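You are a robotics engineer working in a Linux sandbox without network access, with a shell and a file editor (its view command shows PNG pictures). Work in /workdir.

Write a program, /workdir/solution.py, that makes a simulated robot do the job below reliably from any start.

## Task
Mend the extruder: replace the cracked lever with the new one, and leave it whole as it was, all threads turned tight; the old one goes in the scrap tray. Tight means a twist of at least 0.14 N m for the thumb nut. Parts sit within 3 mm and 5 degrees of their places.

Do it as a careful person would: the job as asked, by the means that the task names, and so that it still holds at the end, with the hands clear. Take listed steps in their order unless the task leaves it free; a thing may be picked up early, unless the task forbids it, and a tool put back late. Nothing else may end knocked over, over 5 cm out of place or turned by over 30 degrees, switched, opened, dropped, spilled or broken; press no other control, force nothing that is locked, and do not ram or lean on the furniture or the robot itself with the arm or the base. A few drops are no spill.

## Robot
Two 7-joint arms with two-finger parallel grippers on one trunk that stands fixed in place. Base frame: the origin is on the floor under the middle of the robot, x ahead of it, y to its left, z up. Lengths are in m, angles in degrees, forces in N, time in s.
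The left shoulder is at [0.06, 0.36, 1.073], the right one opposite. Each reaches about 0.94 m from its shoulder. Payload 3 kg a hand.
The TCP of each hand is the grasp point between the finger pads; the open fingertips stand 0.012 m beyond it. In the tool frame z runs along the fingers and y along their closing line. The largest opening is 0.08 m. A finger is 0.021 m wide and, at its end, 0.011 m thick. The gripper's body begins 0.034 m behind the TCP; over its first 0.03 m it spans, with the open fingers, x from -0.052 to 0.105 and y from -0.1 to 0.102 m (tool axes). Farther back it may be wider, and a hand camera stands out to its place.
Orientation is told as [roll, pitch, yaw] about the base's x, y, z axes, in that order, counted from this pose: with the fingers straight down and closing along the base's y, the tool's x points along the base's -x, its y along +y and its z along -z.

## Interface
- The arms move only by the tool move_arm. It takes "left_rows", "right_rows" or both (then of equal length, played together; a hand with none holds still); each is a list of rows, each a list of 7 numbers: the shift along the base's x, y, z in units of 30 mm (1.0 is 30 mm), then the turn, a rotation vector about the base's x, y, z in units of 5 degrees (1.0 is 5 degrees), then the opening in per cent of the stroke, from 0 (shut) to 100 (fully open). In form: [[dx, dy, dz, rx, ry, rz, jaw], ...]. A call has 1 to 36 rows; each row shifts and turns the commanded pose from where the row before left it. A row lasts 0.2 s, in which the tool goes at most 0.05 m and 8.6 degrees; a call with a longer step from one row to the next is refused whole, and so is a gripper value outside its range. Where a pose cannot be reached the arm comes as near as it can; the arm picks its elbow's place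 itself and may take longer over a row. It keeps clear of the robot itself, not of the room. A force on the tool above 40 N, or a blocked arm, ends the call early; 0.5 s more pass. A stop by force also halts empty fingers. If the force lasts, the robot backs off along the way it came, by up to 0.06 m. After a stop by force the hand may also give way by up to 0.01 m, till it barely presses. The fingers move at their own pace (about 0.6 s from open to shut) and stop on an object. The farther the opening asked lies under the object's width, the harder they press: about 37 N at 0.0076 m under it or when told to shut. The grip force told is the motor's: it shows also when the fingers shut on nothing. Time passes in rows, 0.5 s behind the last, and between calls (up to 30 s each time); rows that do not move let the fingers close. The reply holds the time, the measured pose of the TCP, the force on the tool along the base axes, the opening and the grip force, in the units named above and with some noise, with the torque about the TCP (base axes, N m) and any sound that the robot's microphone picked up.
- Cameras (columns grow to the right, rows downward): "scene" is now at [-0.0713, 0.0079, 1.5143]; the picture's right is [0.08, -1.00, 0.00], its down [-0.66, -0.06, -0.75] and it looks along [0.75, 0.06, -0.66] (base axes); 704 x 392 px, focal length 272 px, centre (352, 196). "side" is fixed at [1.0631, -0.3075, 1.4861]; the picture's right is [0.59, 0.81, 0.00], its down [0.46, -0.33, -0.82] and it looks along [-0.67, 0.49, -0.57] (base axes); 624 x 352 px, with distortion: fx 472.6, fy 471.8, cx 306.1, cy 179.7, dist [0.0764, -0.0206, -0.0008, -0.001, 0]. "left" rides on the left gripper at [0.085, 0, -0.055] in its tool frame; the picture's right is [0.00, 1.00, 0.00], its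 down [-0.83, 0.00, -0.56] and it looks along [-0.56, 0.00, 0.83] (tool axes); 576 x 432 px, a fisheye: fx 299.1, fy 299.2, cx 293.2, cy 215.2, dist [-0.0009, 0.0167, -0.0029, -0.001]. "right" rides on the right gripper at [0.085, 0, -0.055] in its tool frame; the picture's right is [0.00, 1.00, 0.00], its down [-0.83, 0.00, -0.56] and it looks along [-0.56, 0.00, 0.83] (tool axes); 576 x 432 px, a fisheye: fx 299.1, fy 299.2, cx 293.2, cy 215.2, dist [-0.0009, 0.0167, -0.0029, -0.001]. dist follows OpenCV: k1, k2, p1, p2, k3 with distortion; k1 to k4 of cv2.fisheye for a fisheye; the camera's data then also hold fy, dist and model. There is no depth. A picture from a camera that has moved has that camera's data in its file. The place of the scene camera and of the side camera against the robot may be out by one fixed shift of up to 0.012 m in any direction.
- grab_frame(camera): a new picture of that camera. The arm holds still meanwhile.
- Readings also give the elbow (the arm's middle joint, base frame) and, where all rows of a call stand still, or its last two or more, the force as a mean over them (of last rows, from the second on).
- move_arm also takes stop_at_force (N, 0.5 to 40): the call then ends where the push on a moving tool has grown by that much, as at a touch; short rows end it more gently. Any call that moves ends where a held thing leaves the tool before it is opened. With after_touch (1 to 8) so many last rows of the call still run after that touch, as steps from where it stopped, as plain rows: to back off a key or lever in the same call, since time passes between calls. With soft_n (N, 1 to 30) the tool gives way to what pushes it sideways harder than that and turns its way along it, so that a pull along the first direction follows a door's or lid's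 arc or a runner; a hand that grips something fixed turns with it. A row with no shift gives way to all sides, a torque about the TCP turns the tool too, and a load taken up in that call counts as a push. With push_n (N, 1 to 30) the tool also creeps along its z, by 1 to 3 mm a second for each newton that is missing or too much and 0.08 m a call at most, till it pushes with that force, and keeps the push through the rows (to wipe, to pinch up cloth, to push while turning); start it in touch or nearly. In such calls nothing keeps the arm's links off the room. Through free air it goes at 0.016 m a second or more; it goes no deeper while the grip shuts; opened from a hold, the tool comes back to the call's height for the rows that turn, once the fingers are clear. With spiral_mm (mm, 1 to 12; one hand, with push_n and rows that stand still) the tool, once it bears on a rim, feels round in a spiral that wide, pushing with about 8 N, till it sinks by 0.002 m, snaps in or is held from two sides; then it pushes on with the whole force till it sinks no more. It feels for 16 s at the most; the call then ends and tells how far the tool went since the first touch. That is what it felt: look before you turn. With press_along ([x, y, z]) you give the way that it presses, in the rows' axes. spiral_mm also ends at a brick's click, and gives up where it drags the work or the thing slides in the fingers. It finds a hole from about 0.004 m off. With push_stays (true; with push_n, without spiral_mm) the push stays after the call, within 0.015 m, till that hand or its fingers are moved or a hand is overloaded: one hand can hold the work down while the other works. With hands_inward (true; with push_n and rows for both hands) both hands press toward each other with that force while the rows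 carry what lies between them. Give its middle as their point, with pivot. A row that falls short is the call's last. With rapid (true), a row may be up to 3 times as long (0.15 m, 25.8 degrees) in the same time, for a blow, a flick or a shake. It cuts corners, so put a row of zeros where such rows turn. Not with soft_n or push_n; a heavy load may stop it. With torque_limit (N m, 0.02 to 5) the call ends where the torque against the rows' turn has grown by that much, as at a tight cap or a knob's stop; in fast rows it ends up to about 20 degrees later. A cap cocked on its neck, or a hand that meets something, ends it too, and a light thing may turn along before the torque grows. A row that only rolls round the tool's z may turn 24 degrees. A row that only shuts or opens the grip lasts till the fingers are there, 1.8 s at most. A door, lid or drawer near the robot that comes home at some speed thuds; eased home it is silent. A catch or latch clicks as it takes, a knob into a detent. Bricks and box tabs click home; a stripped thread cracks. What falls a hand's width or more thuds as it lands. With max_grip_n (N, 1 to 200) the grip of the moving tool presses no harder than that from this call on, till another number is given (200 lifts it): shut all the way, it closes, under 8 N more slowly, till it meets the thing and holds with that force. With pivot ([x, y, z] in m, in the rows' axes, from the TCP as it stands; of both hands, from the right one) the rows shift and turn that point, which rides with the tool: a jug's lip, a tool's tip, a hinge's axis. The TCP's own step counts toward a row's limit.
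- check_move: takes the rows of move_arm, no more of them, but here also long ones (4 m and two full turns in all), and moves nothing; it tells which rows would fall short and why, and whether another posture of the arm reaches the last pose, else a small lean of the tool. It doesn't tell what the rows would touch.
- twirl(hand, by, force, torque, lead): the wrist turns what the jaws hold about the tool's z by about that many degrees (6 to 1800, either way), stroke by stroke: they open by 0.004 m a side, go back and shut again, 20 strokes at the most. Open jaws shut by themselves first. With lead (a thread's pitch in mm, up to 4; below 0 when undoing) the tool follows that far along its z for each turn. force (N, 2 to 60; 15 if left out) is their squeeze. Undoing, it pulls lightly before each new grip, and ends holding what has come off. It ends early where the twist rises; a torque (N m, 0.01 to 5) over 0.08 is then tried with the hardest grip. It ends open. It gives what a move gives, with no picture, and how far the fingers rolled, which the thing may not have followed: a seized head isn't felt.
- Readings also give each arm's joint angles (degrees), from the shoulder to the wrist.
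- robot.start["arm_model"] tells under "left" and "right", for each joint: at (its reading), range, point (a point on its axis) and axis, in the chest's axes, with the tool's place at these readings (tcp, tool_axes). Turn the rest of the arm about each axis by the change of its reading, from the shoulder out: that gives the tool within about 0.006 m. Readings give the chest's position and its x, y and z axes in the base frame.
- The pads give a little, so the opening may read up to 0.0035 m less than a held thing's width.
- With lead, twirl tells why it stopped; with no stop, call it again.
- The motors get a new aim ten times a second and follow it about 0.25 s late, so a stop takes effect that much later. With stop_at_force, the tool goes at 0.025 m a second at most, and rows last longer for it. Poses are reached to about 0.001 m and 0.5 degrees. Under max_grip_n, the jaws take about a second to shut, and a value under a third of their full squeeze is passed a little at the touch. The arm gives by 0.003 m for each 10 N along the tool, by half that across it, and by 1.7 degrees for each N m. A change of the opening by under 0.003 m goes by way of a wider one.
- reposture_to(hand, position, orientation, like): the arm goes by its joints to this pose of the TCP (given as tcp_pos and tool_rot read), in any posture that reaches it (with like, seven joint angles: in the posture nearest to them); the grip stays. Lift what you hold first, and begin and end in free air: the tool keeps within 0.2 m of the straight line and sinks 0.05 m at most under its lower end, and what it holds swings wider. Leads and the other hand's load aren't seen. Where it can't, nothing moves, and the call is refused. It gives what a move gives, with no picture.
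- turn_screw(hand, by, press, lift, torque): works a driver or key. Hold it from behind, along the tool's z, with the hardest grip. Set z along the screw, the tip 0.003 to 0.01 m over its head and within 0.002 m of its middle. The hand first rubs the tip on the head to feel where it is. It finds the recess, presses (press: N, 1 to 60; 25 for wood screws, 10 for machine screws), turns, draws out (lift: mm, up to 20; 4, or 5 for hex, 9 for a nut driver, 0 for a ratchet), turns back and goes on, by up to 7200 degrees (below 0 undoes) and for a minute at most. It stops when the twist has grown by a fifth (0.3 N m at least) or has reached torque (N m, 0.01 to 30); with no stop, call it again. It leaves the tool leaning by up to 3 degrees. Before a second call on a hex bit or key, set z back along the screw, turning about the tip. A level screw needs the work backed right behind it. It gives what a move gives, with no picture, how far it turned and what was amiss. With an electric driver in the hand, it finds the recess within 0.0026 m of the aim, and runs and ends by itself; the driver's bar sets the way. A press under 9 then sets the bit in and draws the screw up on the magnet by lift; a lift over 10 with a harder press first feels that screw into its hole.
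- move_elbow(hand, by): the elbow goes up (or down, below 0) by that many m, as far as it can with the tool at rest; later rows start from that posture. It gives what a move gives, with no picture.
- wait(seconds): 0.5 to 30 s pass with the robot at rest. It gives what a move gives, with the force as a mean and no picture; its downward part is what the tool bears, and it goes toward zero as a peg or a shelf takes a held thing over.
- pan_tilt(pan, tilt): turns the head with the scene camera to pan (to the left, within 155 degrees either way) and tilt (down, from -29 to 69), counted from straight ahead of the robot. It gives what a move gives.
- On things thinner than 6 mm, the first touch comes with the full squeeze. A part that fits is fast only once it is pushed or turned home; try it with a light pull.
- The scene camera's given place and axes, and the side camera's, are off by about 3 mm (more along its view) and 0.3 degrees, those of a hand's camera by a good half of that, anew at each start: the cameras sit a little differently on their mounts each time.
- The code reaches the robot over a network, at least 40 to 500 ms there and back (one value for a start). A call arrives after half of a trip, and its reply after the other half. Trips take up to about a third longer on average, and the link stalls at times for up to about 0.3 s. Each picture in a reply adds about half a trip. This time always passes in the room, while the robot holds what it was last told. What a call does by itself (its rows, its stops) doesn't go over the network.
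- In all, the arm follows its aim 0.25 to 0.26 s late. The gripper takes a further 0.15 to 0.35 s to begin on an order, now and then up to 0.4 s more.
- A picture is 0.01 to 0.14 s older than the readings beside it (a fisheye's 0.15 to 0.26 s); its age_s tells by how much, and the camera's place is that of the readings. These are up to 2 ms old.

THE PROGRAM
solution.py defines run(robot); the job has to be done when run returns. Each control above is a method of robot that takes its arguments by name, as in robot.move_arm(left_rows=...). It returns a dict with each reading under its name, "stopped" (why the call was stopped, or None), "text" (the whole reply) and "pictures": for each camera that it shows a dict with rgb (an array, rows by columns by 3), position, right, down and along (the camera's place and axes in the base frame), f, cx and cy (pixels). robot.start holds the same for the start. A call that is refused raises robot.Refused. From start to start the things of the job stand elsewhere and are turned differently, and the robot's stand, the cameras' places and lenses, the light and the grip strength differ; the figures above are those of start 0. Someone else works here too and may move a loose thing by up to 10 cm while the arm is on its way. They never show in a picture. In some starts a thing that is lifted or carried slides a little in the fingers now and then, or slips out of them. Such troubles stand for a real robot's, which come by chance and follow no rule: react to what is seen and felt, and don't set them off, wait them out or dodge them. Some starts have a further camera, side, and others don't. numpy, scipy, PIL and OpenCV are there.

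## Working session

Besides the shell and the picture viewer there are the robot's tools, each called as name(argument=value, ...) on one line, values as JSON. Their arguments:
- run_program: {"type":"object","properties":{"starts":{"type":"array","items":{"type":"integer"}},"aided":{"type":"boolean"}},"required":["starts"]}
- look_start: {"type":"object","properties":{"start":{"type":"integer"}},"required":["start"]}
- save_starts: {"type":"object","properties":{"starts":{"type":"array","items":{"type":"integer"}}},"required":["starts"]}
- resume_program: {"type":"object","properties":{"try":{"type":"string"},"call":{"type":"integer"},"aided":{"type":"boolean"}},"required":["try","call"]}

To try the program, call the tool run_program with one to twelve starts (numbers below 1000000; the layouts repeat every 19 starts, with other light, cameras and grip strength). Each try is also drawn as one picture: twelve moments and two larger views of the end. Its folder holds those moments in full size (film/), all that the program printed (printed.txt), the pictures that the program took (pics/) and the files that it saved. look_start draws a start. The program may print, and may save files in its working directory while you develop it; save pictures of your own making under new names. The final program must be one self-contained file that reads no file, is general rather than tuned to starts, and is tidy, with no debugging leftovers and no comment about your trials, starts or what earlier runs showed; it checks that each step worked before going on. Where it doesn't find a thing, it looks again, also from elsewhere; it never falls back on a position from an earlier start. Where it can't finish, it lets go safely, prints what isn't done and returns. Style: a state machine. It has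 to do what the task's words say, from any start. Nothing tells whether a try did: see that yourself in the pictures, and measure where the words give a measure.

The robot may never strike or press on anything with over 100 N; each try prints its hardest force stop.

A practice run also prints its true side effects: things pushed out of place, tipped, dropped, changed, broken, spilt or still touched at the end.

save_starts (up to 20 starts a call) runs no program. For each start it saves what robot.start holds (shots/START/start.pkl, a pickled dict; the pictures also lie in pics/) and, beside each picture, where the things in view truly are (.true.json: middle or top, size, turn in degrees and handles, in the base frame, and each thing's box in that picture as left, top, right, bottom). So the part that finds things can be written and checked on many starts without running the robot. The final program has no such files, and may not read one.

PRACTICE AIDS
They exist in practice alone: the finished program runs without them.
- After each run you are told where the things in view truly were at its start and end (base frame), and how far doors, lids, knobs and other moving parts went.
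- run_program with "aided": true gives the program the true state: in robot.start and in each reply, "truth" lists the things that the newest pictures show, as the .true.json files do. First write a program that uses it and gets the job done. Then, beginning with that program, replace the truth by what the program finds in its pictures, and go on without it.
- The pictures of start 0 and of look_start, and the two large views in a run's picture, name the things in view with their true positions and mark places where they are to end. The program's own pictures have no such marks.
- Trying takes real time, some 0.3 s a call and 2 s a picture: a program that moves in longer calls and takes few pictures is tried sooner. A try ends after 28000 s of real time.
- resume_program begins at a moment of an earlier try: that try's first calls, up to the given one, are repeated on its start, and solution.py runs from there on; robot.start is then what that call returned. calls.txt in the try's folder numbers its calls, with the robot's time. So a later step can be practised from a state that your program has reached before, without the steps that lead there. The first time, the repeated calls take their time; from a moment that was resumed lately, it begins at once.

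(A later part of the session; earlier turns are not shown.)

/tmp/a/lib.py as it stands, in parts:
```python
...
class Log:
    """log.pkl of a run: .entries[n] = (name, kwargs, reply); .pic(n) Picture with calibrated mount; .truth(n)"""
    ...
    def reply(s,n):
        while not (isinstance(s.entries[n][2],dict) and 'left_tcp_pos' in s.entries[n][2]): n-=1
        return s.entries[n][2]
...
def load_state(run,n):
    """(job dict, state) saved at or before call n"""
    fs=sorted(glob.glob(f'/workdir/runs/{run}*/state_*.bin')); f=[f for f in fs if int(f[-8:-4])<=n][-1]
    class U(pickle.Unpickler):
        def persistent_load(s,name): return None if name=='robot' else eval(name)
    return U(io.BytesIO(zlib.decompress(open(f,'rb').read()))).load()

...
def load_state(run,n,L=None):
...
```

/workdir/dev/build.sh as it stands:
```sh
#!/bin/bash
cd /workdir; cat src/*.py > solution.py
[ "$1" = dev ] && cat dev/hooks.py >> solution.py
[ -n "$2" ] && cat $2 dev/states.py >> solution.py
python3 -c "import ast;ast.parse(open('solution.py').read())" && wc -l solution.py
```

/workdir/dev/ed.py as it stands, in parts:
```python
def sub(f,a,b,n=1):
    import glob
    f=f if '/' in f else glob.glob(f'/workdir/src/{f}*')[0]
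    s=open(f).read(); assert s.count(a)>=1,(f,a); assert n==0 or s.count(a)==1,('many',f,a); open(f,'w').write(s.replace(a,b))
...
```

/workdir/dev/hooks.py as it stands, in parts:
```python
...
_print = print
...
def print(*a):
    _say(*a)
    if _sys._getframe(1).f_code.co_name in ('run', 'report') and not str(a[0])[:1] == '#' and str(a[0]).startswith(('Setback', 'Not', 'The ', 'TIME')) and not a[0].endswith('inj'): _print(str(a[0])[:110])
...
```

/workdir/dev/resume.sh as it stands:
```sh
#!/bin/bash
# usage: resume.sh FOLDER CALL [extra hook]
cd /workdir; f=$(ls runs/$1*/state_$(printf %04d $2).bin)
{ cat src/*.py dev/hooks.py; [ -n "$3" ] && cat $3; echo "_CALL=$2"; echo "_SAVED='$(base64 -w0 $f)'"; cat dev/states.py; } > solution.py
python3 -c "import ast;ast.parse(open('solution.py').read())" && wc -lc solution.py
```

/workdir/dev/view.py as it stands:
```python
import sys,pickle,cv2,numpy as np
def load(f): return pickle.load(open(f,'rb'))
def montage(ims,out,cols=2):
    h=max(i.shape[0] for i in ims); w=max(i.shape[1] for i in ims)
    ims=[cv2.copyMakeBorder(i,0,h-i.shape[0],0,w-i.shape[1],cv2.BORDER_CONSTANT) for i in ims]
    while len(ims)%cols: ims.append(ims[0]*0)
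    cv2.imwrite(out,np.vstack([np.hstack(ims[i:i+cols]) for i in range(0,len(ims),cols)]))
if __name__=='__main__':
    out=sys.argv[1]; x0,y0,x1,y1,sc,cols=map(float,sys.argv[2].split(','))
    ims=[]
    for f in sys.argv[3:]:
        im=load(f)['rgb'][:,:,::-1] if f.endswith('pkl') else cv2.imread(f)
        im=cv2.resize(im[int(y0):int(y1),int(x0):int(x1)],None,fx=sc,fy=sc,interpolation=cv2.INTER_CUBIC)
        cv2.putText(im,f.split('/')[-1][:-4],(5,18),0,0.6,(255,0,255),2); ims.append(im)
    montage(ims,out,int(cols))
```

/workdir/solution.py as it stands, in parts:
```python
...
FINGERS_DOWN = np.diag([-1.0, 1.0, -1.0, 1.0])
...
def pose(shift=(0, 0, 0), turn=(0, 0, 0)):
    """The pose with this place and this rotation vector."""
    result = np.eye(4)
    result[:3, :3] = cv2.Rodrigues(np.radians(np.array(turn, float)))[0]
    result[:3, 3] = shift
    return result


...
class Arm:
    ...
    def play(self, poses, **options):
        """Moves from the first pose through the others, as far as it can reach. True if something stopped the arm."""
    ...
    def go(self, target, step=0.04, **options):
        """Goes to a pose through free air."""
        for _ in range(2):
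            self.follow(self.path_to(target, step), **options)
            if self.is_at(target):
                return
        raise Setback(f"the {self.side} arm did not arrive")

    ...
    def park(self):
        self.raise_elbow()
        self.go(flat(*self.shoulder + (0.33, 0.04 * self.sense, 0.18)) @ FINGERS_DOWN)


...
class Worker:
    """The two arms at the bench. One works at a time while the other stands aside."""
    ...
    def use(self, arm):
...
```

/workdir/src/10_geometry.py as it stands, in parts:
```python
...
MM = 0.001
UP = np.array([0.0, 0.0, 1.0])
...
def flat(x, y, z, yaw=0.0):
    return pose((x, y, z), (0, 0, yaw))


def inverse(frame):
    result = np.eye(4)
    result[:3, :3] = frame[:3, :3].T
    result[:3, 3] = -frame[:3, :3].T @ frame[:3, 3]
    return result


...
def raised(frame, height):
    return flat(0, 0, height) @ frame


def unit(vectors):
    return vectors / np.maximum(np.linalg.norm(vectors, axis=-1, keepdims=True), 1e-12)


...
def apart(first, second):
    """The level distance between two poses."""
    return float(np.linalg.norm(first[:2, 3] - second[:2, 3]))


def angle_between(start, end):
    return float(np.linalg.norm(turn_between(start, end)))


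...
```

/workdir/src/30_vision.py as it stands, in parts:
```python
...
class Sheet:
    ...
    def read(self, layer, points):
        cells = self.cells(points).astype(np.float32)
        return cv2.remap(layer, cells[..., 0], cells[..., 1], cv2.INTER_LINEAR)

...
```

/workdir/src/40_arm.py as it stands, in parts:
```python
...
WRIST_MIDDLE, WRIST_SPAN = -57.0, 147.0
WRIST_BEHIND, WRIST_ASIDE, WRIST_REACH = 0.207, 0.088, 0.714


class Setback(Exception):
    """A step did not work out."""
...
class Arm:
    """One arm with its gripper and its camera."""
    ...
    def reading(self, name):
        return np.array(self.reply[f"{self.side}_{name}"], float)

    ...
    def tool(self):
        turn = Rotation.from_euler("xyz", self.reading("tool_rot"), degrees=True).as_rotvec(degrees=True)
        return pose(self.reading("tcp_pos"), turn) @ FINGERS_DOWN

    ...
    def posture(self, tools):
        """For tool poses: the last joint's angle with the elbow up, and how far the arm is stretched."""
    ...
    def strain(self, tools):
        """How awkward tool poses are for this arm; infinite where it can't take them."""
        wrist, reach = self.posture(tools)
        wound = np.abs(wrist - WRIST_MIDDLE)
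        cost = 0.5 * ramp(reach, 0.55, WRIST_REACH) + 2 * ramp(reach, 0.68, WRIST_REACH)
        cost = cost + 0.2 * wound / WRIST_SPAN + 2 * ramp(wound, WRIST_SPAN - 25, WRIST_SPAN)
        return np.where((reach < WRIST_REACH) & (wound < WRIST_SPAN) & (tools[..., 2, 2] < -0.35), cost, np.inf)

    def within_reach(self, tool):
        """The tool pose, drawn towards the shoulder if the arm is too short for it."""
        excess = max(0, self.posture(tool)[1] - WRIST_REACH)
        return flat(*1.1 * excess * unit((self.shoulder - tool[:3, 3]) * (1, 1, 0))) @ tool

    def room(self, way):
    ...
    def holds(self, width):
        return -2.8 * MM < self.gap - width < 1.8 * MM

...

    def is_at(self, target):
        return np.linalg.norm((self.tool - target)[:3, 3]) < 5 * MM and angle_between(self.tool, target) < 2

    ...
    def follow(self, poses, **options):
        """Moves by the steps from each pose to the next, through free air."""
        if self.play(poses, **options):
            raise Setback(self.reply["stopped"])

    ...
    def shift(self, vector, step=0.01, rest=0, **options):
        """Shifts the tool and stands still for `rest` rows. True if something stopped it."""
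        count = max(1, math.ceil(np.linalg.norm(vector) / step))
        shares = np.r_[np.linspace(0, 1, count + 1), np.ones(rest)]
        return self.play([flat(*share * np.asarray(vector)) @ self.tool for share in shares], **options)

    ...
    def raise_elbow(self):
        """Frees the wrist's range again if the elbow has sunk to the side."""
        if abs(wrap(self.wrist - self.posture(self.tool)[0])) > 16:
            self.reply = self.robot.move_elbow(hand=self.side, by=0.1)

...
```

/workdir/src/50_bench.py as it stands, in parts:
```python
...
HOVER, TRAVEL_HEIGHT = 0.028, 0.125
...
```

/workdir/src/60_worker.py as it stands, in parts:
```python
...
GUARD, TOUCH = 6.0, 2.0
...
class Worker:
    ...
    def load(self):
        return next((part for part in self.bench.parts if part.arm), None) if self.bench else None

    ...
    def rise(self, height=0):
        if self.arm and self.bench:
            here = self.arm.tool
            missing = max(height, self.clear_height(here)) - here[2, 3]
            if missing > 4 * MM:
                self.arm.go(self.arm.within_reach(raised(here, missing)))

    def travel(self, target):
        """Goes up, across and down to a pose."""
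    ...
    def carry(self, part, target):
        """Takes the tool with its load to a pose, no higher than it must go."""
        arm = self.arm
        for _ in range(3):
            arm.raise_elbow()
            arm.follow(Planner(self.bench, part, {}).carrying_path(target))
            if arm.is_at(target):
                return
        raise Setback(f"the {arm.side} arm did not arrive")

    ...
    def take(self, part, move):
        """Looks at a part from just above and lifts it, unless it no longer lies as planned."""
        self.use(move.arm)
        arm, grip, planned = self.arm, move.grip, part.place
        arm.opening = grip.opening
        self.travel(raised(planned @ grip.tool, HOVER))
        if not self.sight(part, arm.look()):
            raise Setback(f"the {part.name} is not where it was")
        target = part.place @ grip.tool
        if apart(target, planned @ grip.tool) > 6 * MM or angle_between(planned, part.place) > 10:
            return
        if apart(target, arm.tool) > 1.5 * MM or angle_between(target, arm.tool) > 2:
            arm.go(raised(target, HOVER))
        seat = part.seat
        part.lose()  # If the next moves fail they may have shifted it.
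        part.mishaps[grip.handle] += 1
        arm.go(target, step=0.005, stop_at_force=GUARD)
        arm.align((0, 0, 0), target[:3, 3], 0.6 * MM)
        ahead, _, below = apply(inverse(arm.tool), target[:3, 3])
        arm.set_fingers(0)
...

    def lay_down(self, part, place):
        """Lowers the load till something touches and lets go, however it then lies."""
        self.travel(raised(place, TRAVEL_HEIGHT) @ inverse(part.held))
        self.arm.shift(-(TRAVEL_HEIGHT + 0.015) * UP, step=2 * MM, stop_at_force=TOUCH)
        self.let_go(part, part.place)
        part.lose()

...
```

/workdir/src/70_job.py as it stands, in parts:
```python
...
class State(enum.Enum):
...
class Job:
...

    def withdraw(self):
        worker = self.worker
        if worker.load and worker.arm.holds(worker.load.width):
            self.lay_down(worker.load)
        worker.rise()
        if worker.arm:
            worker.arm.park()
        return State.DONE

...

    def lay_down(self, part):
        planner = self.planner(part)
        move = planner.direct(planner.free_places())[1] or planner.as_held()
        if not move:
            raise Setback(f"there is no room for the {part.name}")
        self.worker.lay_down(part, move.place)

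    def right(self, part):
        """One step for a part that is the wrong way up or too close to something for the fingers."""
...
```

```bash
cd /workdir; cat > dev/t34.py <<'E'
exec(open('dev/lib.py').read())
L=Log('032_start50')
for n in (179,180,181,185,189,190,191,192,196,197,198,202,203):
    r=L.entries[n][2]
    a=Arm.__new__(Arm); a.side='right'; a.sense=-1; a.reply=r
    d,s=load_state('032_start50',189); a.shoulder=d['worker'].arms[1].shoulder
    print(n,r['right_joint angles'],r['right_elbow'],a.posture(a.tool))
print(L.entries[190][1]['right_rows'][:8])
print(L.entries[190][2]['text'])
print(a.shoulder)
import pickle
st=pickle.load(open(glob.glob('shots/*/start.pkl')[0],'rb')); print(st['arm_model']['right'])
E
python3 dev/t34.py
```

```text
179 [26.4, 56.2, 29.3, 40.7, -26.2, 100.2, -9.3] [0.3123, -0.1896, 1.1881] (np.float64(-15.409609604787533), np.float64(0.7132062964447352))
180 [26.1, 56.1, 29.5, 40.9, -26.2, 98.4, -9.9] [0.3133, -0.1931, 1.1913] (np.float64(-15.981201449851596), np.float64(0.7129505658057428))
181 [30.3, 68.4, 26.4, 28.8, -26.5, 96.4, -11.5] [0.3197, -0.1664, 1.1213] (np.float64(-15.765654477923846), np.float64(0.7185073954087624))
185 [29.4, 68.7, 26.4, 32.9, -26.8, 92.6, -10.5] [0.3222, -0.1709, 1.1188] (np.float64(-15.61381459743501), np.float64(0.7178331516804289))
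189 [31.6, 70.7, 25.1, 25.5, -26.0, 97.2, -12.1] [0.3167, -0.1604, 1.1068] (np.float64(-15.57897382054665), np.float64(0.7187831687665096))
190 [37.9, 80.0, 30.2, 5.7, -35.3, 103.8, -32.9] [0.2905, -0.1289, 1.0587] (np.float64(-32.12521618985005), np.float64(0.7076016351638901))
191 [37.6, 80.1, 36.8, 6.0, -42.1, 104.2, -33.8] [0.2855, -0.1231, 1.0597] (np.float64(-33.099656815368206), np.float64(0.7074431718395429))
192 [37.4, 80.3, 43.2, 5.9, -48.5, 104.2, -35.4] [0.2822, -0.1205, 1.0664] (np.float64(-34.94423567273054), np.float64(0.7076014474571027))
196 [34.6, 71.1, 43.0, 12.6, -46.5, 108.5, -33.9] [0.2895, -0.1327, 1.1163] (np.float64(-34.86543435434993), np.float64(0.7141883795754497))
197 [37.5, 74.3, 49.0, 5.3, -54.1, 110.9, -37.0] [0.275, -0.1182, 1.1066] (np.float64(-35.75880775600041), np.float64(0.7070445973812306))
198 [36.9, 74.1, 53.6, 6.1, -58.6, 111.3, -36.7] [0.2738, -0.1162, 1.1115] (np.float64(-35.84965497769181), np.float64(0.7078846475089794))
202 [37.1, 73.8, 58.4, 5.6, -63.5, 112.3, -37.3] [0.2698, -0.1146, 1.1202] (np.float64(-36.24331416314888), np.float64(0.7071339378625362))
203 [37.1, 73.7, 58.4, 5.7, -63.5, 112.3, -37.3] [0.2698, -0.1146, 1.1202] (np.float64(-36.25669105543332), np.float64(0.7070537243782234))
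[[-0.39157789707775137, -0.2965873459079338, 0.3056932181770463, 0.0, 0.0, 0.0, 0.0], [0.02876800263443095, 0.19337797762052264, 0.0, 0.08404081817745815, -0.052703972241397556, 1.4828742998133895, 0.0], [0.04500770913747898, 0.1972725172834732, 0.0, 0.09013932063058666, -0.041418240984075316, 1.4828742998133904, 0.0], [-0.1047207704410876, 0.0689318827437437, 0.0, 0.09473046310093725, -0.02943989080551319, 1.4828742998133895, 0.0], [-0.15085885386533215, 0.016382071875111853, 0.0, 0.09773746994402399, -0.016969230356726074, 1.4828742998133895, 0.0], [-0.15165804680397077, -0.0033122956618285757, 0.0, 0.0991100563146579, -0.004214800975587014, 1.4828742998133915, 0.0], [-0.14988667234191455, -0.022936455978899338, 0.0, 0.09882526905817475, 0.008610110657709228, 1.4828742998133913, 0.0], [-0.14557682210452802, -0.04215500307335844, 0.0, 0.09688787054587737, 0.02129103921944566, 1.4828742998133915, 0.0]]
time_s: 365.3
left_tcp_pos: [0.3898, 0.4001, 1.2547]
left_tool_rot: [0.0, 0.0, 0.0]
left_wrist_force: [0.1, 1.6, -0.5]
left_torque: [0.01, 0.01, 0.0]
left_finger_gap: 0.08
left_gripper_force: 0.0
left_joint angles: [1.5, -39.8, -5.5, 128.0, -3.6, 91.7, -2.8]
left_elbow: [-0.081, 0.3738, 1.3682]
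right_tcp_pos: [0.6578, 0.1062, 0.946]
right_tool_rot: [0.1, 10.3, 72.8]
right_wrist_force: [-0.2, 0.0, 0.4]
right_torque: [0.03, -0.05, -0.02]
right_finger_gap: 0.0099
right_gripper_force: 38.7
right_joint angles: [37.9, 80.0, 30.2, 5.7, -35.3, 103.8, -32.9]
right_elbow: [0.2905, -0.1289, 1.0587]
right hand out of reach, approached as far as the arm can: row 4 (row 4: joint 4 at its end (1 is at the shoulder); short by 0.003 m and 4.0 degrees)
right joints allow a turn about the tool's z of: [150.0, -170.0]
chest position: [0.0001, 0.0002, 1.073]
chest axes: [[1.0, 0.0, 0.0], [0.0, 1.0, 0.0], [0.0, 0.0, 1.0]]
head pan, tilt: [-5.6, 42.2]
[ 0.06  -0.36   1.073]
{'at': [5.54, -11.53, 4.29, 104.63, 0.86, 86.87, 9.7], 'range': [[-164.0, 164.0], [-99.0, 99.0], [-164.0, 164.0], [6.0, 174.0], [-164.0, 164.0], [-33.0, 179.0], [-209.0, 119.0]], 'point': [[0.06, -0.36, 0.0], [0.06, -0.36, 0.0], [-0.0029, -0.3661, 0.3096], [0.0767, -0.3522, 0.3261], [0.4589, -0.2856, 0.3875], [0.4589, -0.2856, 0.3875], [0.5457, -0.2707, 0.2805]], 'axis': [[0.0, 0.0, 1.0], [-0.0966, 0.9953, 0.0], [-0.199, -0.0193, 0.9798], [-0.1694, 0.9854, -0.015], [0.9842, 0.1683, -0.0546], [-0.1686, 0.9857, 0.0001], [0.0001, 0.0001, -1.0]], 'slides': [False, False, False, False, False, False, False], 'tcp': [0.5457, -0.2707, 0.1805], 'tool_axes': [[-1.0, 0.0, -0.0001], [0.0, 1.0, 0.0001], [0.0001, 0.0001, -1.0]]}
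```

```bash
cd /workdir; cat dev/ed.py; cat dev/hooks.py | head -80; cat dev/states.py; python3 - <<'E'
exec(open('dev/ed.py').read())
sub('40','''WRIST_BEHIND, WRIST_ASIDE, WRIST_REACH = 0.207, 0.088, 0.714
''','''WRIST_BEHIND, WRIST_ASIDE, WRIST_REACH = 0.207, 0.088, 0.714
STRAIGHT_ELBOW, BENT_ELBOW = 27, 60
''')
sub('40','''        excess = max(0, self.posture(tool)[1] - WRIST_REACH)
        return flat(*1.1 * excess * unit((self.shoulder - tool[:3, 3]) * (1, 1, 0))) @ tool
''','''        return self.drawn_in(tool, 1.1 * max(0, self.posture(tool)[1] - WRIST_REACH))

    def drawn_in(self, tool, distance):
        return flat(*distance * unit((self.shoulder - tool[:3, 3]) * (1, 1, 0))) @ tool
''')
sub('40','''    def is_at(self, target):''','''    def is_overstretched(self):
        """True if the elbow has gone past straight, from where the arm can't draw back."""
        return self.reading("joint angles")[3] < STRAIGHT_ELBOW

    def is_at(self, target):''')
sub('40','''        """Frees the wrist's range again if the elbow has sunk to the side."""
''','''        """Frees the arm's range again if the elbow has gone past straight or sunk to the side."""
        if self.is_overstretched():
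            bent = self.reading("joint angles") * (1, 0.7, 0, 0, 0, 1, 1) + (0, 0, 0, BENT_ELBOW, 0, 0, 0)
            nearer = raised(self.drawn_in(self.tool, 0.05), 0.03)
            self.reply = self.robot.reposture_to(hand=self.side, position=nearer[:3, 3].tolist(),
                                                 orientation=self.reading("tool_rot").tolist(), like=bent.tolist())
''')
sub('60','''        for _ in range(3):
            arm.raise_elbow()
            arm.follow(Planner''','''        for _ in range(3):
            if arm.is_overstretched():
                self.rise()
            arm.raise_elbow()
            arm.follow(Planner''')
sub('60','''        if apart(target, planned @ grip.tool) > 6 * MM or angle_between(planned, part.place) > 10:
            return
''','''        if apart(target, planned @ grip.tool) > 6 * MM or angle_between(planned, part.place) > 10 \\
                or arm.strain(target) == np.inf:
            return
''')
sub('60','''    def lay_down(self, part, place):
        """Lowers the load till something touches and lets go, however it then lies."""
        self.travel(raised(place, TRAVEL_HEIGHT) @ inverse(part.held))
        self.arm.shift(-(TRAVEL_HEIGHT + 0.015) * UP, step=2 * MM, stop_at_force=TOUCH)
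''','''    def lay_down(self, part):
        """Lowers the load till something touches and lets go, however it then lies."""
        self.arm.shift((self.bench.level - self.arm.tool[2, 3]) * UP, step=2 * MM, stop_at_force=TOUCH)
''')
sub('70','''        if not move:
            raise Setback(f"there is no room for the {part.name}")
        self.worker.lay_down(part, move.place)
''','''        if not move:
            raise Setback(f"there is no room for the {part.name}")
        self.worker.travel(raised(move.place, TRAVEL_HEIGHT) @ inverse(part.held))
        self.worker.lay_down(part)
''')
sub('70','''    def withdraw(self):
        worker = self.worker
        if worker.load and worker.arm.holds(worker.load.width):
            self.lay_down(worker.load)
''','''    def withdraw(self):
        """Empties the hand, at a free place or failing that where it is, and takes it out of the way."""
        worker = self.worker
        if worker.load and worker.arm.holds(worker.load.width):
            (worker.lay_down if self.setbacks[State.WITHDRAW] else self.lay_down)(worker.load)
''')
E
```

```text
def sub(f,a,b,n=1):
    import glob
    f=f if '/' in f else glob.glob(f'/workdir/src/{f}*')[0]
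    s=open(f).read(); assert s.count(a)>=1,(f,a); assert n==0 or s.count(a)==1,('many',f,a); open(f,'w').write(s.replace(a,b))
def between(f,a,b,new):
    import glob
    f=f if '/' in f else glob.glob(f'/workdir/src/{f}*')[0]
    s=open(f).read(); i=s.index(a); j=s.index(b,i) if b else len(s); open(f,'w').write(s[:i]+new+s[j:])


# ===== practice-only logging =====
import pickle as _pickle, sys as _sys, time as _time
np.set_printoptions(precision=2, suppress=True, linewidth=200)
_trace = open('trace.txt', 'w') if __name__ != '__main__' else None
_print = print
def _say(*a):
    _print(*a, file=_trace); _trace.flush()
def print(*a):
    _say(*a)
    if _sys._getframe(1).f_code.co_name in ('run', 'report') and not str(a[0])[:1] == '#' and str(a[0]).startswith(('Setback', 'Not', 'The ', 'TIME')) and not a[0].endswith('inj'): _print(str(a[0])[:110])
_NAMES = ('thumb nut', 'extruder cover', 'new lever', 'cracked lever', 'scrap tray')
def _six(T): return np.r_[T[:3, 3] * 1000, Rotation.from_matrix(T[:3, :3]).as_rotvec(degrees=True)]
def _stack(skip=2, n=3):
    f, out = _sys._getframe(skip), []
    while f and len(out) < n:
        if f.f_code.co_name not in ('play', '<listcomp>', '<genexpr>', 'call', '<lambda>', 'fitted', 'follow', '_slipping', 'best_first', '_hunt_once', '_askew', 'g'): out.append(f.f_code.co_name)
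        f = f.f_back
    return '<'.join(out)
class _Cap(BaseException): pass
class _Proxy:
    def __init__(s, robot, record=True):
        s.robot, s.start, s.Refused, s.n, s.truth = robot, robot.start, robot.Refused, 0, {}
        s.side = 'left'; s.file = open('log.pkl', 'wb') if record else None
        s.save(('start', None, robot.start))
    def save(s, entry):
        if s.file:
            name, k, r = entry
            if isinstance(r, dict) and r.get('pictures'):
                r = dict(r); r['pictures'] = {c: {**p, 'rgb': cv2.imencode('.png', np.ascontiguousarray(p['rgb']))[1]} for c, p in r['pictures'].items()}
            _pickle.dump((name, k, r), s.file); s.file.flush()
    def __getattr__(s, name):
        def call(**k):
            s.n += 1
            try: r = getattr(s.robot, name)(**k)
            except s.Refused as e:
                s.save((name, k, 'REFUSED ' + str(e))); print(f'#{s.n} REFUSED', name, _stack(), e); raise
            s.save((name, k, r))
            if r.get('time_s', 0) > 2200: raise _Cap()
            side = k.get('hand') or k.get('camera') or ('left' if 'left_rows' in k else 'right' if 'right_rows' in k else getattr(s, 'side', 'left'))
            s.side = side
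            o = f'#{s.n} {r.get("time_s", "")} {side[0].upper()} {_stack()}'
            if name == 'move_arm':
                rows = np.array(k[side + '_rows']); o += f' n{len(rows)} d{rows[:, :3].sum(0) * 30} r{rows[:, 5].sum() * 5:.0f}'
            if side + '_tcp_pos' in r and (name != 'wait' or 'twist' in o):
                g = lambda q: r.get(side + '_' + q)
                o += f' | {np.array(g("tcp_pos")) * 1000} {g("tool_rot")} F{g("mean force") or g("wrist_force")} T{g("torque")[2]} g{g("finger_gap") * 1000:.1f}/{g("gripper_force"):.0f} j3 {g("joint angles")[2]:.0f} j7 {g("joint angles")[6]:.0f}'
            if r.get('stopped'): o += ' STOP ' + r['stopped'][:110]
            o += ''.join(' !' + l[:200] for l in r.get('text', '').split('\n') if 'reach' in l or 'sound' in l or 'heard' in l)
            for t in r.get('truth') or []:
                if t['name'] in _NAMES and 'centre' in t:
                    v = (tuple(t['centre']), t['yaw'], t['tilt']); key = (t['name'], v)
                    if key not in s.truth and (name == 'grab_frame' or r.get('stopped')): o += f'\n      TRUE {t["name"]} {v}'; s.truth[key] = 1
            if name != 'wait' or 'twist' in o: print(o)
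            return r
        return call
_fit, _calibrate, _direct, _stop = fit, calibrate, Planner.direct, Planner.stopover
def fit(pictures, shape, guess, scene, spread, axes=None, reaches=(8, 4, 2, 2)):
    F = _fit(pictures, shape, guess, scene, spread, axes, reaches); place, q, ev = F; who = _stack()
    if not who.startswith(('extruder_in', 'candidates', 'suspects')):
        A = flat(*apply(guess, middle_of(shape))) if axes is None else axes
        print(f'   fit {who} {shape[0].colour} q {q:.2f} e {ev:.1f} at {apply(place, middle_of(shape)) * 1000} yaw {yaw_of(place):.1f} lean {lean_of(place):.1f} moved {_six(inverse(A) @ place @ inverse(guess) @ A)}')
    return F
def calibrate(arm, pictures, shape, guess, spread):
    F = _calibrate(arm, pictures, shape, guess, spread); place, q, _ = F
    print(f'   calibrated {arm.side} q {q:.2f} mount {_six(arm.mount)} extruder {_six(place)} from {_six(guess)}'); return F
def _told(f):
    def g(self, *a, **k):
        t = _time.process_time(); c, m = f(self, *a, **k)
        if _sys._getframe(1).f_code.co_name != 'stopover':
            if m: T = inverse(m.grip.held); l, y = lean_and_yaw(T)
            print(f'   plan {f.__name__} {self.part.name} {_time.process_time() - t:.1f}s cost {c:.1f}', m and f'{m.arm.side} grip {T[:3, 3] * 1000} lean {l} yaw {y:.0f} -> uv {apply(inverse(self.bench.extruder) @ m.place, self.part.middle) * 1000} {wrap(yaw_of(m.place) - yaw_of(self.bench.extruder)):.0f}')
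        return c, m
    return g
Planner.direct, Planner.stopover = _told(_direct), _told(_stop)
_run = run
def run(robot):
    try: _run(_Proxy(robot))
    except _Cap: print('TIME CAP')

# ===== practice-only: saves the job's state before each step, and takes it up again =====
import io as _io, os as _os, base64 as _b64, zlib as _zlib
_SAVED = globals().get('_SAVED')
def _globals_by_id():
    return {id(v): k for k, v in globals().items() if isinstance(v, type) and v.__module__ == Job.__module__ or (k.isupper() and isinstance(v, (list, tuple)) and v and not k.startswith('_'))}
def _dump(job, state):
    names, out = _globals_by_id(), _io.BytesIO()
    class P(_pickle.Pickler):
        def persistent_id(s, o):
            if o is job.robot: return 'robot'
            if isinstance(o, State): return 'State.' + o.name
            return names.get(id(o))
    replies = [a.reply for a in job.worker.arms]
    for a in job.worker.arms: a.reply = {k: v for k, v in a.reply.items() if k != 'pictures'}
    P(out).dump((job.__dict__, state))
    for a, r in zip(job.worker.arms, replies): a.reply = r
    open(f'state_{job.robot.n:04d}.bin', 'wb').write(_zlib.compress(out.getvalue()))
    _say(f'   saved at call {job.robot.n} before {state.name}')
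def _load(text, robot):
    class U(_pickle.Unpickler):
        def persistent_load(s, name): return robot if name == 'robot' else eval(name)
    return U(_io.BytesIO(_zlib.decompress(_b64.b64decode(text)))).load()
def _saving(state, f):
    def g(self):
        if getattr(self, '_pending', None):
            following, self._pending = self._pending, None; return following
        if self.bench and _sys._getframe(1).f_code.co_name == 'run': _dump(self, state)
        return f(self)
    return g
for _s in State:
    if _s is not State.DONE: setattr(Job, _s.name.lower(), _saving(_s, getattr(Job, _s.name.lower())))
if _SAVED:
    def _resumed_init(self, robot):
        global _JOB; _JOB = self
        d, state = _load(_SAVED, robot); self.__dict__.update(d); self._pending = state; robot.n = _CALL
        self.setbacks.clear(); self.worker.failures.clear()
        for part in self.bench.parts:
            part.mishaps = collections.Counter()
            if part in self.bench.nuts: part.rolls = (0, 180, 90, -90)
            part.handles = NUT_HANDLES if part in self.bench.nuts else COVER_HANDLES if part is self.bench.cover else part.handles if part is self.bench.tray else LEVER_HANDLES
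    Job.__init__ = _resumed_init
```

```bash
cd /workdir; dev/resume.sh 032_start50 198; sed -n 195,200p runs/032_start50/calls.txt | cut -c1-150
```

```text
  2196 147289 solution.py
195 374.0 s grab_frame
196 381.9 s move_arm
197 382.9 s move_arm
198 383.9 s move_arm
199 385.9 s move_arm
200 387.1 s wait
```

resume_program(try="032_start50", call=198, aided=true)

```text
start 50: the program ran to its end; ended at 1308 s after 359 calls; force stops 1, the hardest at 40 N; side effects: none; picture: runs/033_start50/film.png
truly, at the start (base frame, m): new lever middle [0.648, 0.071, 0.906], turned 55.0 degrees; extruder cover middle [0.56, -0.023, 0.975], turned -135.0 degrees; drive gear middle [0.557, -0.02, 0.96], turned -135.0 degrees; thumb nut middle [0.57, 0.01, 0.979], turned -135.0 degrees; thumb nut middle [0.528, -0.033, 0.979], turned -135.0 degrees; cracked lever middle [0.557, -0.045, 0.96], turned -135.0 degrees; scrap tray top [0.551, -0.198, 0.904], turned -139.0 degrees; glass cleaner bottle trigger middle [0.772, -0.487, 1.08], turned to -0.0 degrees (shut 0.0, open 20.0); glass cleaner bottle middle [0.785, -0.46, 1.012], turned 65.0 degrees; cleaning cloth middle [0.69, -0.297, 0.901]; scrap tray middle [0.551, -0.198, 0.911], turned -139.0 degrees; printed cube middle [0.767, -0.18, 0.91], turned 50.0 degrees; printed cube middle [0.725, -0.138, 0.91], turned 13.0 degrees; printed knob middle [0.831, -0.23, 0.913], turned 87.0 degrees; printed block middle [0.849, -0.354, 0.917], turned -135.0 degrees; wing nut middle [0.908, -0.542, 1.117], turned -128.0 degrees
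truly, at the end (base frame, m): new lever middle [0.423, -0.084, 0.906], turned 60.0 degrees; extruder cover middle [0.56, -0.023, 0.975], turned -135.0 degrees; drive gear middle [0.557, -0.02, 0.96], turned -135.0 degrees; thumb nut middle [0.63, -0.1, 0.906], turned -168.0 degrees; thumb nut middle [0.471, -0.102, 0.906], turned 102.0 degrees; cracked lever middle [0.557, -0.045, 0.96], turned -134.0 degrees; scrap tray top [0.551, -0.198, 0.904], turned -139.0 degrees; glass cleaner bottle trigger middle [0.772, -0.487, 1.08], turned to -0.0 degrees (shut 0.0, open 20.0); scrap tray middle [0.551, -0.198, 0.911], turned -139.0 degrees
truly, parts that move: glass cleaner bottle trigger turns from 0 (shut) to 20 (open) degrees: -0 at the start, -0 to -0 on the way, -0 at the end
Setback (recover): the new lever has slipped out
Setback (fit the new lever): stopped in row 2 (right hand): the force on the tool changed by as much as was as
Setback (fit the new lever): stopped in row 3 (right hand): the force on the tool changed by as much as was as
Setback (fit the new lever): stopped in row 6 (right hand): the force on the tool changed by as much as was as
Setback (fit the new lever): stopped in row 5 (right hand): the force on the tool changed by as much as was as
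Setback (fit the new lever): the left camera does not show the extruder clearly
Setback (fit the new lever): the left camera does not show the extruder clearly
Setback (fit the new lever): the left camera does not show the extruder clearly
Setback (fit the new lever): the left camera does not show the extruder clearly
Setback (fit the new lever): stopped in row 5 (right hand): the force on the tool changed by as much as was as
Setback (fit the new lever): stopped in row 3 (right hand): the force on the tool changed by as much as was as
Setback (fit the new lever): stopped in row 4 (right hand): the force on the tool changed by as much as was as
Setback (fit the new lever): stopped in row 5 (right hand): the force on the tool changed by as much as was as
Not done: fit the new lever; refit the cover; tighten the thumb nuts; inspect the work
```

```bash
cd /workdir; head -30 runs/033_start50/trace.txt | cut -c1-260; grep -n "STOP" runs/033_start50/trace.txt | cut -c1-260; grep -i "stop\|force" runs/033_start50/calls.txt | head; cat dev/tr.sh
```

```text
Recover
   saved at call 198 before RECOVER
#199 383.2 R shift<is_held_back<recover n6 d[0. 0. 8.] r0 | [ 434.2 -142.6 1115.4] [-6.8, 2.2, -62.5] F[-0.2, 0.4, -0.3] T0.03 g0.0/30 j3 128 j7 -208
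#201  R look<check_hold<recover
      TRUE new lever ((0.648, 0.071, 0.906), 55.0, 0)
      TRUE extruder cover ((0.561, -0.022, 0.975), -135.0, 0)
      TRUE thumb nut ((0.63, -0.1, 0.906), -168.0, 0)
      TRUE thumb nut ((0.471, -0.102, 0.906), 102.0, 0)
      TRUE cracked lever ((0.557, -0.045, 0.96), -135.0, 0)
      TRUE scrap tray ((0.551, -0.198, 0.911), -139.0, 0)
Setback (recover): the new lever has slipped out
   saved at call 201 before RECOVER
#202 386.5 R shift<set_fingers<recover n1 d[0. 0. 0.] r0 | [ 434.2 -142.6 1115.3] [-6.8, 2.2, -62.5] F[0.1, -0.05, 0.14] T-0.01 g6.0/0 j3 128 j7 -208
Fit the new lever
   saved at call 202 before FIT_NEW_LEVER
#203 387.6 R raise_elbow<travel<view | [ 434.2 -142.6 1115.3] [-6.8, 2.2, -62.5] F[0.1, 0.0, 0.9] T0.02 g6.0/0 j3 128 j7 -208 !right hand out of reach, approached as far as the arm can: row 1
#204 391.0 R go<travel<view n13 d[-19.08  26.95 -15.4 ] r-98 | [ 414.5 -116.1 1100.4] [0.2, 0.1, -160.1] F[0.5, 0.7, 0.4] T-0.02 g80.1/0 j3 119 j7 -120
#206  R look<view<view_by_any_arm
#207 394.3 R raise_elbow<travel<view | [ 414.2 -116.  1100.4] [0.1, 0.1, -159.8] F[0.0, 0.5, 0.6] T-0.01 g80.1/0 j3 122 j7 -134
#208 397.9 R go<travel<view n14 d[ 0.92  0.35 -0.5 ] r-110 | [ 415.  -115.6 1099.4] [0.0, -0.1, 89.7] F[0.4, -0.7, -0.6] T-0.01 g80.1/0 j3 137 j7 -37
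#210  R look<view<view_by_any_arm
#211 401.2 R raise_elbow<travel<view | [ 415.  -115.6 1099.2] [0.0, -0.1, 90.0] F[-0.3, -0.2, 0.5] T0.01 g80.1/0 j3 153 j7 -46 !right hand out of reach, approached as far as the arm can: row 1
#212 404.8 R go<travel<view n14 d[ 0.12 -0.05  0.7 ] r-110 | [ 415.7 -116.8 1101.3] [0.1, 0.2, -20.2] F[1.0, -0.6, 0.4] T0.01 g80.1/0 j3 143 j7 69
#214  R look<view<view_by_any_arm
#215 415.6 R go<travel<view n9 d[271.21 172.44 -76.3 ] r0 | [ 683.9   57.1 1024.5] [-0.2, 0.1, -20.1] F[-0.7, 0.3, 0.1] T-0.03 g80.1/0 j3 140 j7 42
#216 416.8 R go<travel<view n1 d[ 3.21 -0.76 -8.61] r0 | [ 687.2   55.4 1016. ] [0.0, 0.1, -20.1] F[0.5, -0.9, 1.4] T0.01 g80.1/0 j3 140 j7 41
#218  R look<view<view_by_any_arm
#219 419.6 R go<rise<travel n1 d[0.  0.  8.9] r0 | [ 688.3   55.4 1024.8] [0.0, 0.1, -20.1] F[-0.3, 0.2, -0.9] T-0.03 g80.1/0 j3 140 j7 41
#220 425.4 R go<travel<view n25 d[-78.78  14.63   0.1 ] r200 | [ 609.8   71.4 1024.5] [0.0, -0.1, -179.8] F[0.0, 0.2, 0.0] T-0.02 g80.1/0 j3 140 j7 -155
#221 426.5 R go<travel<view n1 d[-0.28 -1.37 -8.61] r-0 | [ 609.4   69.8 1015.7] [0.0, -0.2, 180.0] F[-0.2, 0.1, 0.0] T0.01 g80.1/0 j3 140 j7 -155
76:#237 465.5 R go<centre_over<insert n4 d[ -1.69  -1.41 -13.13] r0 | [535.4 -68.7 995.1] [0.1, 0.3, -135.0] F[-0.7, -0.2, -0.1] T0.01 g10.0/39 j3 136 j7 -199 STOP stopped in row 2 (right hand): the force on the tool changed by as much as was asked; the comman
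89:#244 488.3 R shift<lay_down<lay_down n33 d[  0.     0.   -65.62] r0 | [439.7 -53.6 929.9] [-0.4, -1.9, 60.0] F[-1.5, -1.4, 1.4] T-0.05 g9.7/39 j3 135 j7 -24 STOP stopped in row 20 (right hand): the force on the tool changed by as much as was asked; the comm
154:#280 565.8 R go<centre_over<insert n4 d[ -1.29  -1.21 -13.19] r0 | [534.2 -70.1 995.2] [0.1, -0.3, -135.3] F[0.1, -0.6, -0.2] T0.02 g9.5/39 j3 70 j7 -179 STOP stopped in row 3 (right hand): the force on the tool changed by as much as was asked; the command
196:#287 594.7 R shift<lay_down<lay_down n35 d[  0.     0.   -69.16] r0 | [437.8 -38.3 929.3] [-0.2, -8.8, 60.6] F[-0.3, -0.6, -0.2] T0.01 g9.5/39 j3 96 j7 -51 STOP stopped in row 21 (right hand): the force on the tool changed by as much as was asked; the comm
249:#317 654.5 R go<take<carry_out n6 d[  0.4   -0.53 -27.23] r1 | [439.4 -38.3 926.3] [-0.7, -8.0, 57.9] F[-0.7, -1.0, 3.0] T-0.11 g21.5/0 j3 28 j7 -19 STOP stopped in row 6 (right hand): the force on the tool changed by as much as was asked; the commanded po
300:#342 715.4 R go<take<carry_out n6 d[  0.05  -0.22 -28.64] r0 | [441.4 -32.7 928.6] [-0.2, -14.8, 57.7] F[-0.2, -0.3, 1.4] T-0.09 g21.7/0 j3 19 j7 -27 STOP stopped in row 5 (right hand): the force on the tool changed by as much as was asked; the commanded p
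431:#438 1014.2 R go<take<carry_out n6 d[ -0.07  -0.46 -27.65] r0 | [437.7 -36.8 929.2] [-0.1, -8.2, 57.8] F[-0.3, -0.5, 0.2] T-0.01 g22.3/0 j3 12 j7 -21 STOP stopped in row 5 (right hand): the force on the tool changed by as much as was asked; the commanded p
478:#461 1069.4 R shift<drag<right n14 d[  0.   0. -20.] r0 | [423.2 -67.5 923.9] [0.1, 0.0, 60.1] F[-0.6, -0.4, 0.0] T0.0 g0.0/27 j3 11 j7 -21 STOP stopped in row 11 (right hand): the force on the tool changed by as much as was asked; the commanded pose now 
533:#495 1144.7 R go<centre_over<insert n4 d[ -1.17  -1.21 -13.31] r0 | [534.7 -69.7 997.2] [-0.3, 0.3, -135.1] F[-0.2, -0.8, 1.5] T0.01 g9.6/39 j3 -5 j7 -194 STOP stopped in row 3 (right hand): the force on the tool changed by as much as was asked; the comman
545:#502 1167.7 R shift<lay_down<lay_down n33 d[  0.     0.   -65.95] r0 | [439.7 -52.1 930.8] [-0.2, -0.9, 60.1] F[-0.8, -0.9, 1.1] T-0.05 g9.6/39 j3 5 j7 -21 STOP stopped in row 20 (right hand): the force on the tool changed by as much as was asked; the comm
595:#529 1232.9 R go<take<carry_out n6 d[  0.48  -1.06 -27.52] r0 | [438.9 -52.6 931.1] [-0.4, 0.0, 60.1] F[-0.4, 0.8, -0.2] T0.03 g22.5/0 j3 6 j7 -20 STOP stopped in row 4 (right hand): the force on the tool changed by as much as was asked; the commanded pose
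643:#554 1302.7 R go<take<carry_out n6 d[  0.96   0.43 -27.52] r0 | [442.6 -49.2 926.8] [-0.4, -8.0, 60.1] F[-1.1, -1.0, 1.6] T0.01 g22.0/0 j3 4 j7 -26 STOP stopped in row 5 (right hand): the force on the tool changed by as much as was asked; the commanded pos
#!/bin/bash
# usage: tr.sh run from to [width]
awk -v a=$2 -v b=$3 '/^#[0-9]+/{n=substr($1,2)+0} n>=a&&n<=b' /workdir/runs/$1/trace.txt | grep -v "go<rise\|look<\|^   saved\|recognise<examine\|examine<hunt\|go<travel<view" | sed 's/; the commanded pose.*//; s/the force on the tool changed by as much as was asked/FORCE/; s/<carry_out//; s/ j3 -\?[0-9]*//; s/  */ /g' | cut -c1-${4:-190}
```

View /workdir/runs/033_start50/film.png

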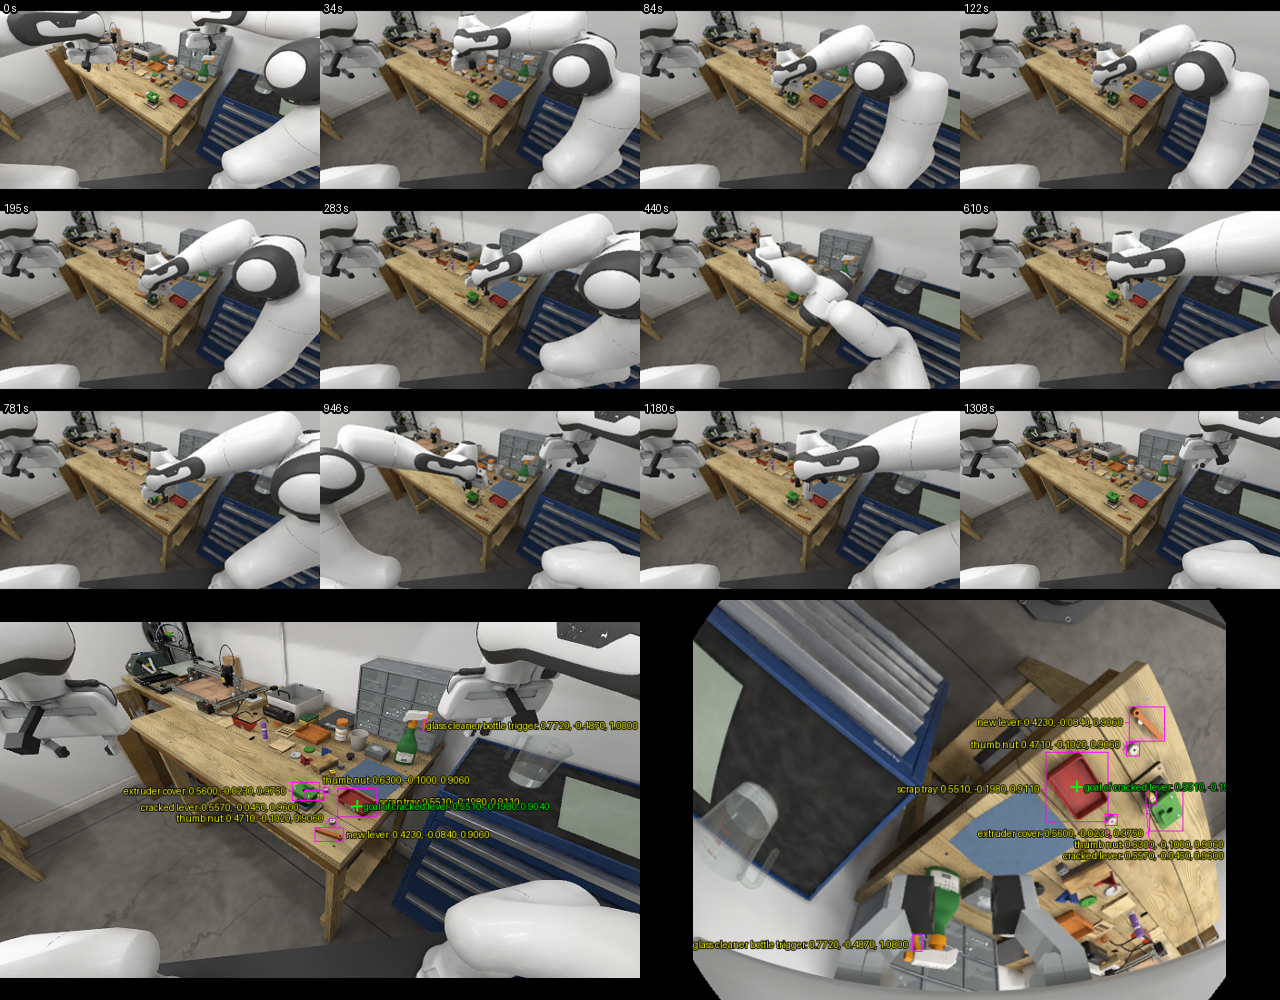

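```bash
cd /workdir; cat > dev/gym_stretch.py <<'E'

def _run(robot):
    worker = Worker(robot)
    for arm in worker.arms:
        worker.use(arm)
        for heading, pitch, yaw in ((38, 11, 54), (0, 0, -30), (20, 25, 100)):
            way = np.array([math.cos(math.radians(heading)), -arm.sense * math.sin(math.radians(heading)), 0])
            tool = flat(*(arm.shoulder + 0.5 * way)[:2], 1.12, -arm.sense * yaw) @ FINGERS_DOWN @ pose(turn=(0, pitch, 0))
            try:
                arm.go(tool)
                while arm.posture(tool)[1] < 0.722:
                    tool = arm.drawn_in(tool, -0.002)
                arm.play([arm.tool, *[arm.drawn_in(tool, d) for d in np.linspace(arm.posture(tool)[1] - arm.posture(arm.tool)[1], 0, 12)[1:]]])
                arm.play([arm.tool, arm.drawn_in(arm.tool, -0.003)])
                _print('stretched', arm.side, arm.reading('joint angles'))
                arm.play([arm.tool, arm.drawn_in(arm.tool, 0.015), arm.drawn_in(arm.tool, 0.03)])
                _print('back', arm.reading('joint angles'), arm.tool[:3, 3])
                arm.raise_elbow()
                _print('mended', arm.reading('joint angles'), arm.tool[:3, 3], arm.reply['stopped'])
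                arm.park()
                _print('parked', arm.reading('joint angles'))
            except (Setback, robot.Refused) as e:
                _print('FAIL', e)
E
cat src/*.py dev/hooks.py dev/gym_stretch.py > solution.py
```

```text
(no output)
```

run_program(starts=[50], aided=true)

```text
start 50: the program ran to its end; ended at 87 s after 33 calls; force stops 0; side effects: none; picture: runs/034_start50/film.png
truly, at the start (base frame, m): new lever middle [0.648, 0.071, 0.906], turned 55.0 degrees; extruder cover middle [0.56, -0.023, 0.975], turned -135.0 degrees; drive gear middle [0.557, -0.02, 0.96], turned -135.0 degrees; thumb nut middle [0.57, 0.01, 0.979], turned -135.0 degrees; thumb nut middle [0.528, -0.033, 0.979], turned -135.0 degrees; cracked lever middle [0.557, -0.045, 0.96], turned -135.0 degrees; scrap tray top [0.551, -0.198, 0.904], turned -139.0 degrees; glass cleaner bottle trigger middle [0.772, -0.487, 1.08], turned to -0.0 degrees (shut 0.0, open 20.0); glass cleaner bottle middle [0.785, -0.46, 1.012], turned 65.0 degrees; cleaning cloth middle [0.69, -0.297, 0.901]; scrap tray middle [0.551, -0.198, 0.911], turned -139.0 degrees; printed cube middle [0.767, -0.18, 0.91], turned 50.0 degrees; printed cube middle [0.725, -0.138, 0.91], turned 13.0 degrees; printed knob middle [0.831, -0.23, 0.913], turned 87.0 degrees; printed block middle [0.849, -0.354, 0.917], turned -135.0 degrees; wing nut middle [0.908, -0.542, 1.117], turned -128.0 degrees
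truly, at the end (base frame, m): new lever middle [0.648, 0.071, 0.906], turned 55.0 degrees; extruder cover middle [0.56, -0.023, 0.975], turned -135.0 degrees; thumb nut middle [0.57, 0.01, 0.979], turned -135.0 degrees; thumb nut middle [0.528, -0.033, 0.979], turned -135.0 degrees; cracked lever middle [0.557, -0.045, 0.96], turned -135.0 degrees; scrap tray top [0.551, -0.198, 0.904], turned -139.0 degrees; glass cleaner bottle trigger middle [0.772, -0.487, 1.08], turned to -0.0 degrees (shut 0.0, open 20.0); scrap tray middle [0.551, -0.198, 0.911], turned -139.0 degrees
truly, parts that move: glass cleaner bottle trigger turns from 0 (shut) to 20 (open) degrees: -0 at the start, -0 to -0 on the way, -0 at the end; top right small parts cabinet drawer slides from 0 (shut) to 125 (open) mm: 0 at the start, 0 to 0 on the way, 0 at the end
stretched left [ 35.9  55.6  11.1  24.  -11.7 111.3 -13.6]
back [ 30.7  36.3  13.4  58.   -9.8  97.1 -11.4] [ 0.6  -0.06  1.12]
mended [ 30.7  36.3  13.4  58.   -9.8  97.1 -11.4] [ 0.6  -0.06  1.12] None
parked [  3.1 -40.1  -6.4 128.4  -4.2  91.4  -2.1]
stretched left [ -5.4  53.7  15.8  30.  -12.6  97.   32.3]
back [-12.6  37.7  20.5  59.1 -12.4  85.   34.8] [0.79 0.36 1.12]
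mended [-12.6  37.7  20.5  59.1 -12.4  85.   34.8] [0.79 0.36 1.12] None
parked [-22.1 -40.1  10.  127.8   6.7  92.  -14.3]
stretched left [ 21.5  57.3  20.3  25.  -41.4 106.2 -75.4]
back [ 25.6  67.3  30.    5.7 -54.6 113.4 -80.7] [0.75 0.11 1.12]
mended [ 30.8  28.8  -5.8  67.7 -20.8  90.1 -73.4] [0.7  0.13 1.15] None
parked [ 12.  -41.1 -12.5 128.4  -8.   92.    2.3]
stretched right [ 35.   54.4  13.6  25.6 -13.9 111.1 -13.8]
back [ 29.6  36.7  15.5  57.3 -11.4  97.9 -11.4] [0.6  0.06 1.12]
mended [ 29.6  36.7  15.5  57.3 -11.4  97.9 -11.4] [0.6  0.06 1.12] None
parked [  2.6 -39.8  -6.1 128.6  -4.   90.7  -2.2]
stretched right [-0.2 52.2  0.3 31.6 -0.2 96.2 30.2]
back [-0.3 36.5  0.3 59.  -0.1 84.5 30.2] [ 0.79 -0.36  1.12]
mended [-0.3 36.5  0.3 59.  -0.1 84.5 30.2] [ 0.79 -0.36  1.12] None
parked [ -1.9 -40.   -3.3 128.6  -2.   91.3  -4.8]
stretched right [ 29.8  54.9  -9.   28.8 -17.4 102.2 -79. ]
back [ 27.7  38.6  -1.7  56.3 -22.9  92.4 -73.2] [ 0.74 -0.11  1.12]
mended [ 27.7  38.6  -1.7  56.3 -22.9  92.4 -73.2] [ 0.74 -0.11  1.12] None
parked [  8.6 -40.7 -10.3 128.7  -6.4  91.6   0.4]
```

```bash
cd /workdir; cp -r src src_bak_ctx9a; dev/build.sh dev
```

```text
2152 solution.py
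```

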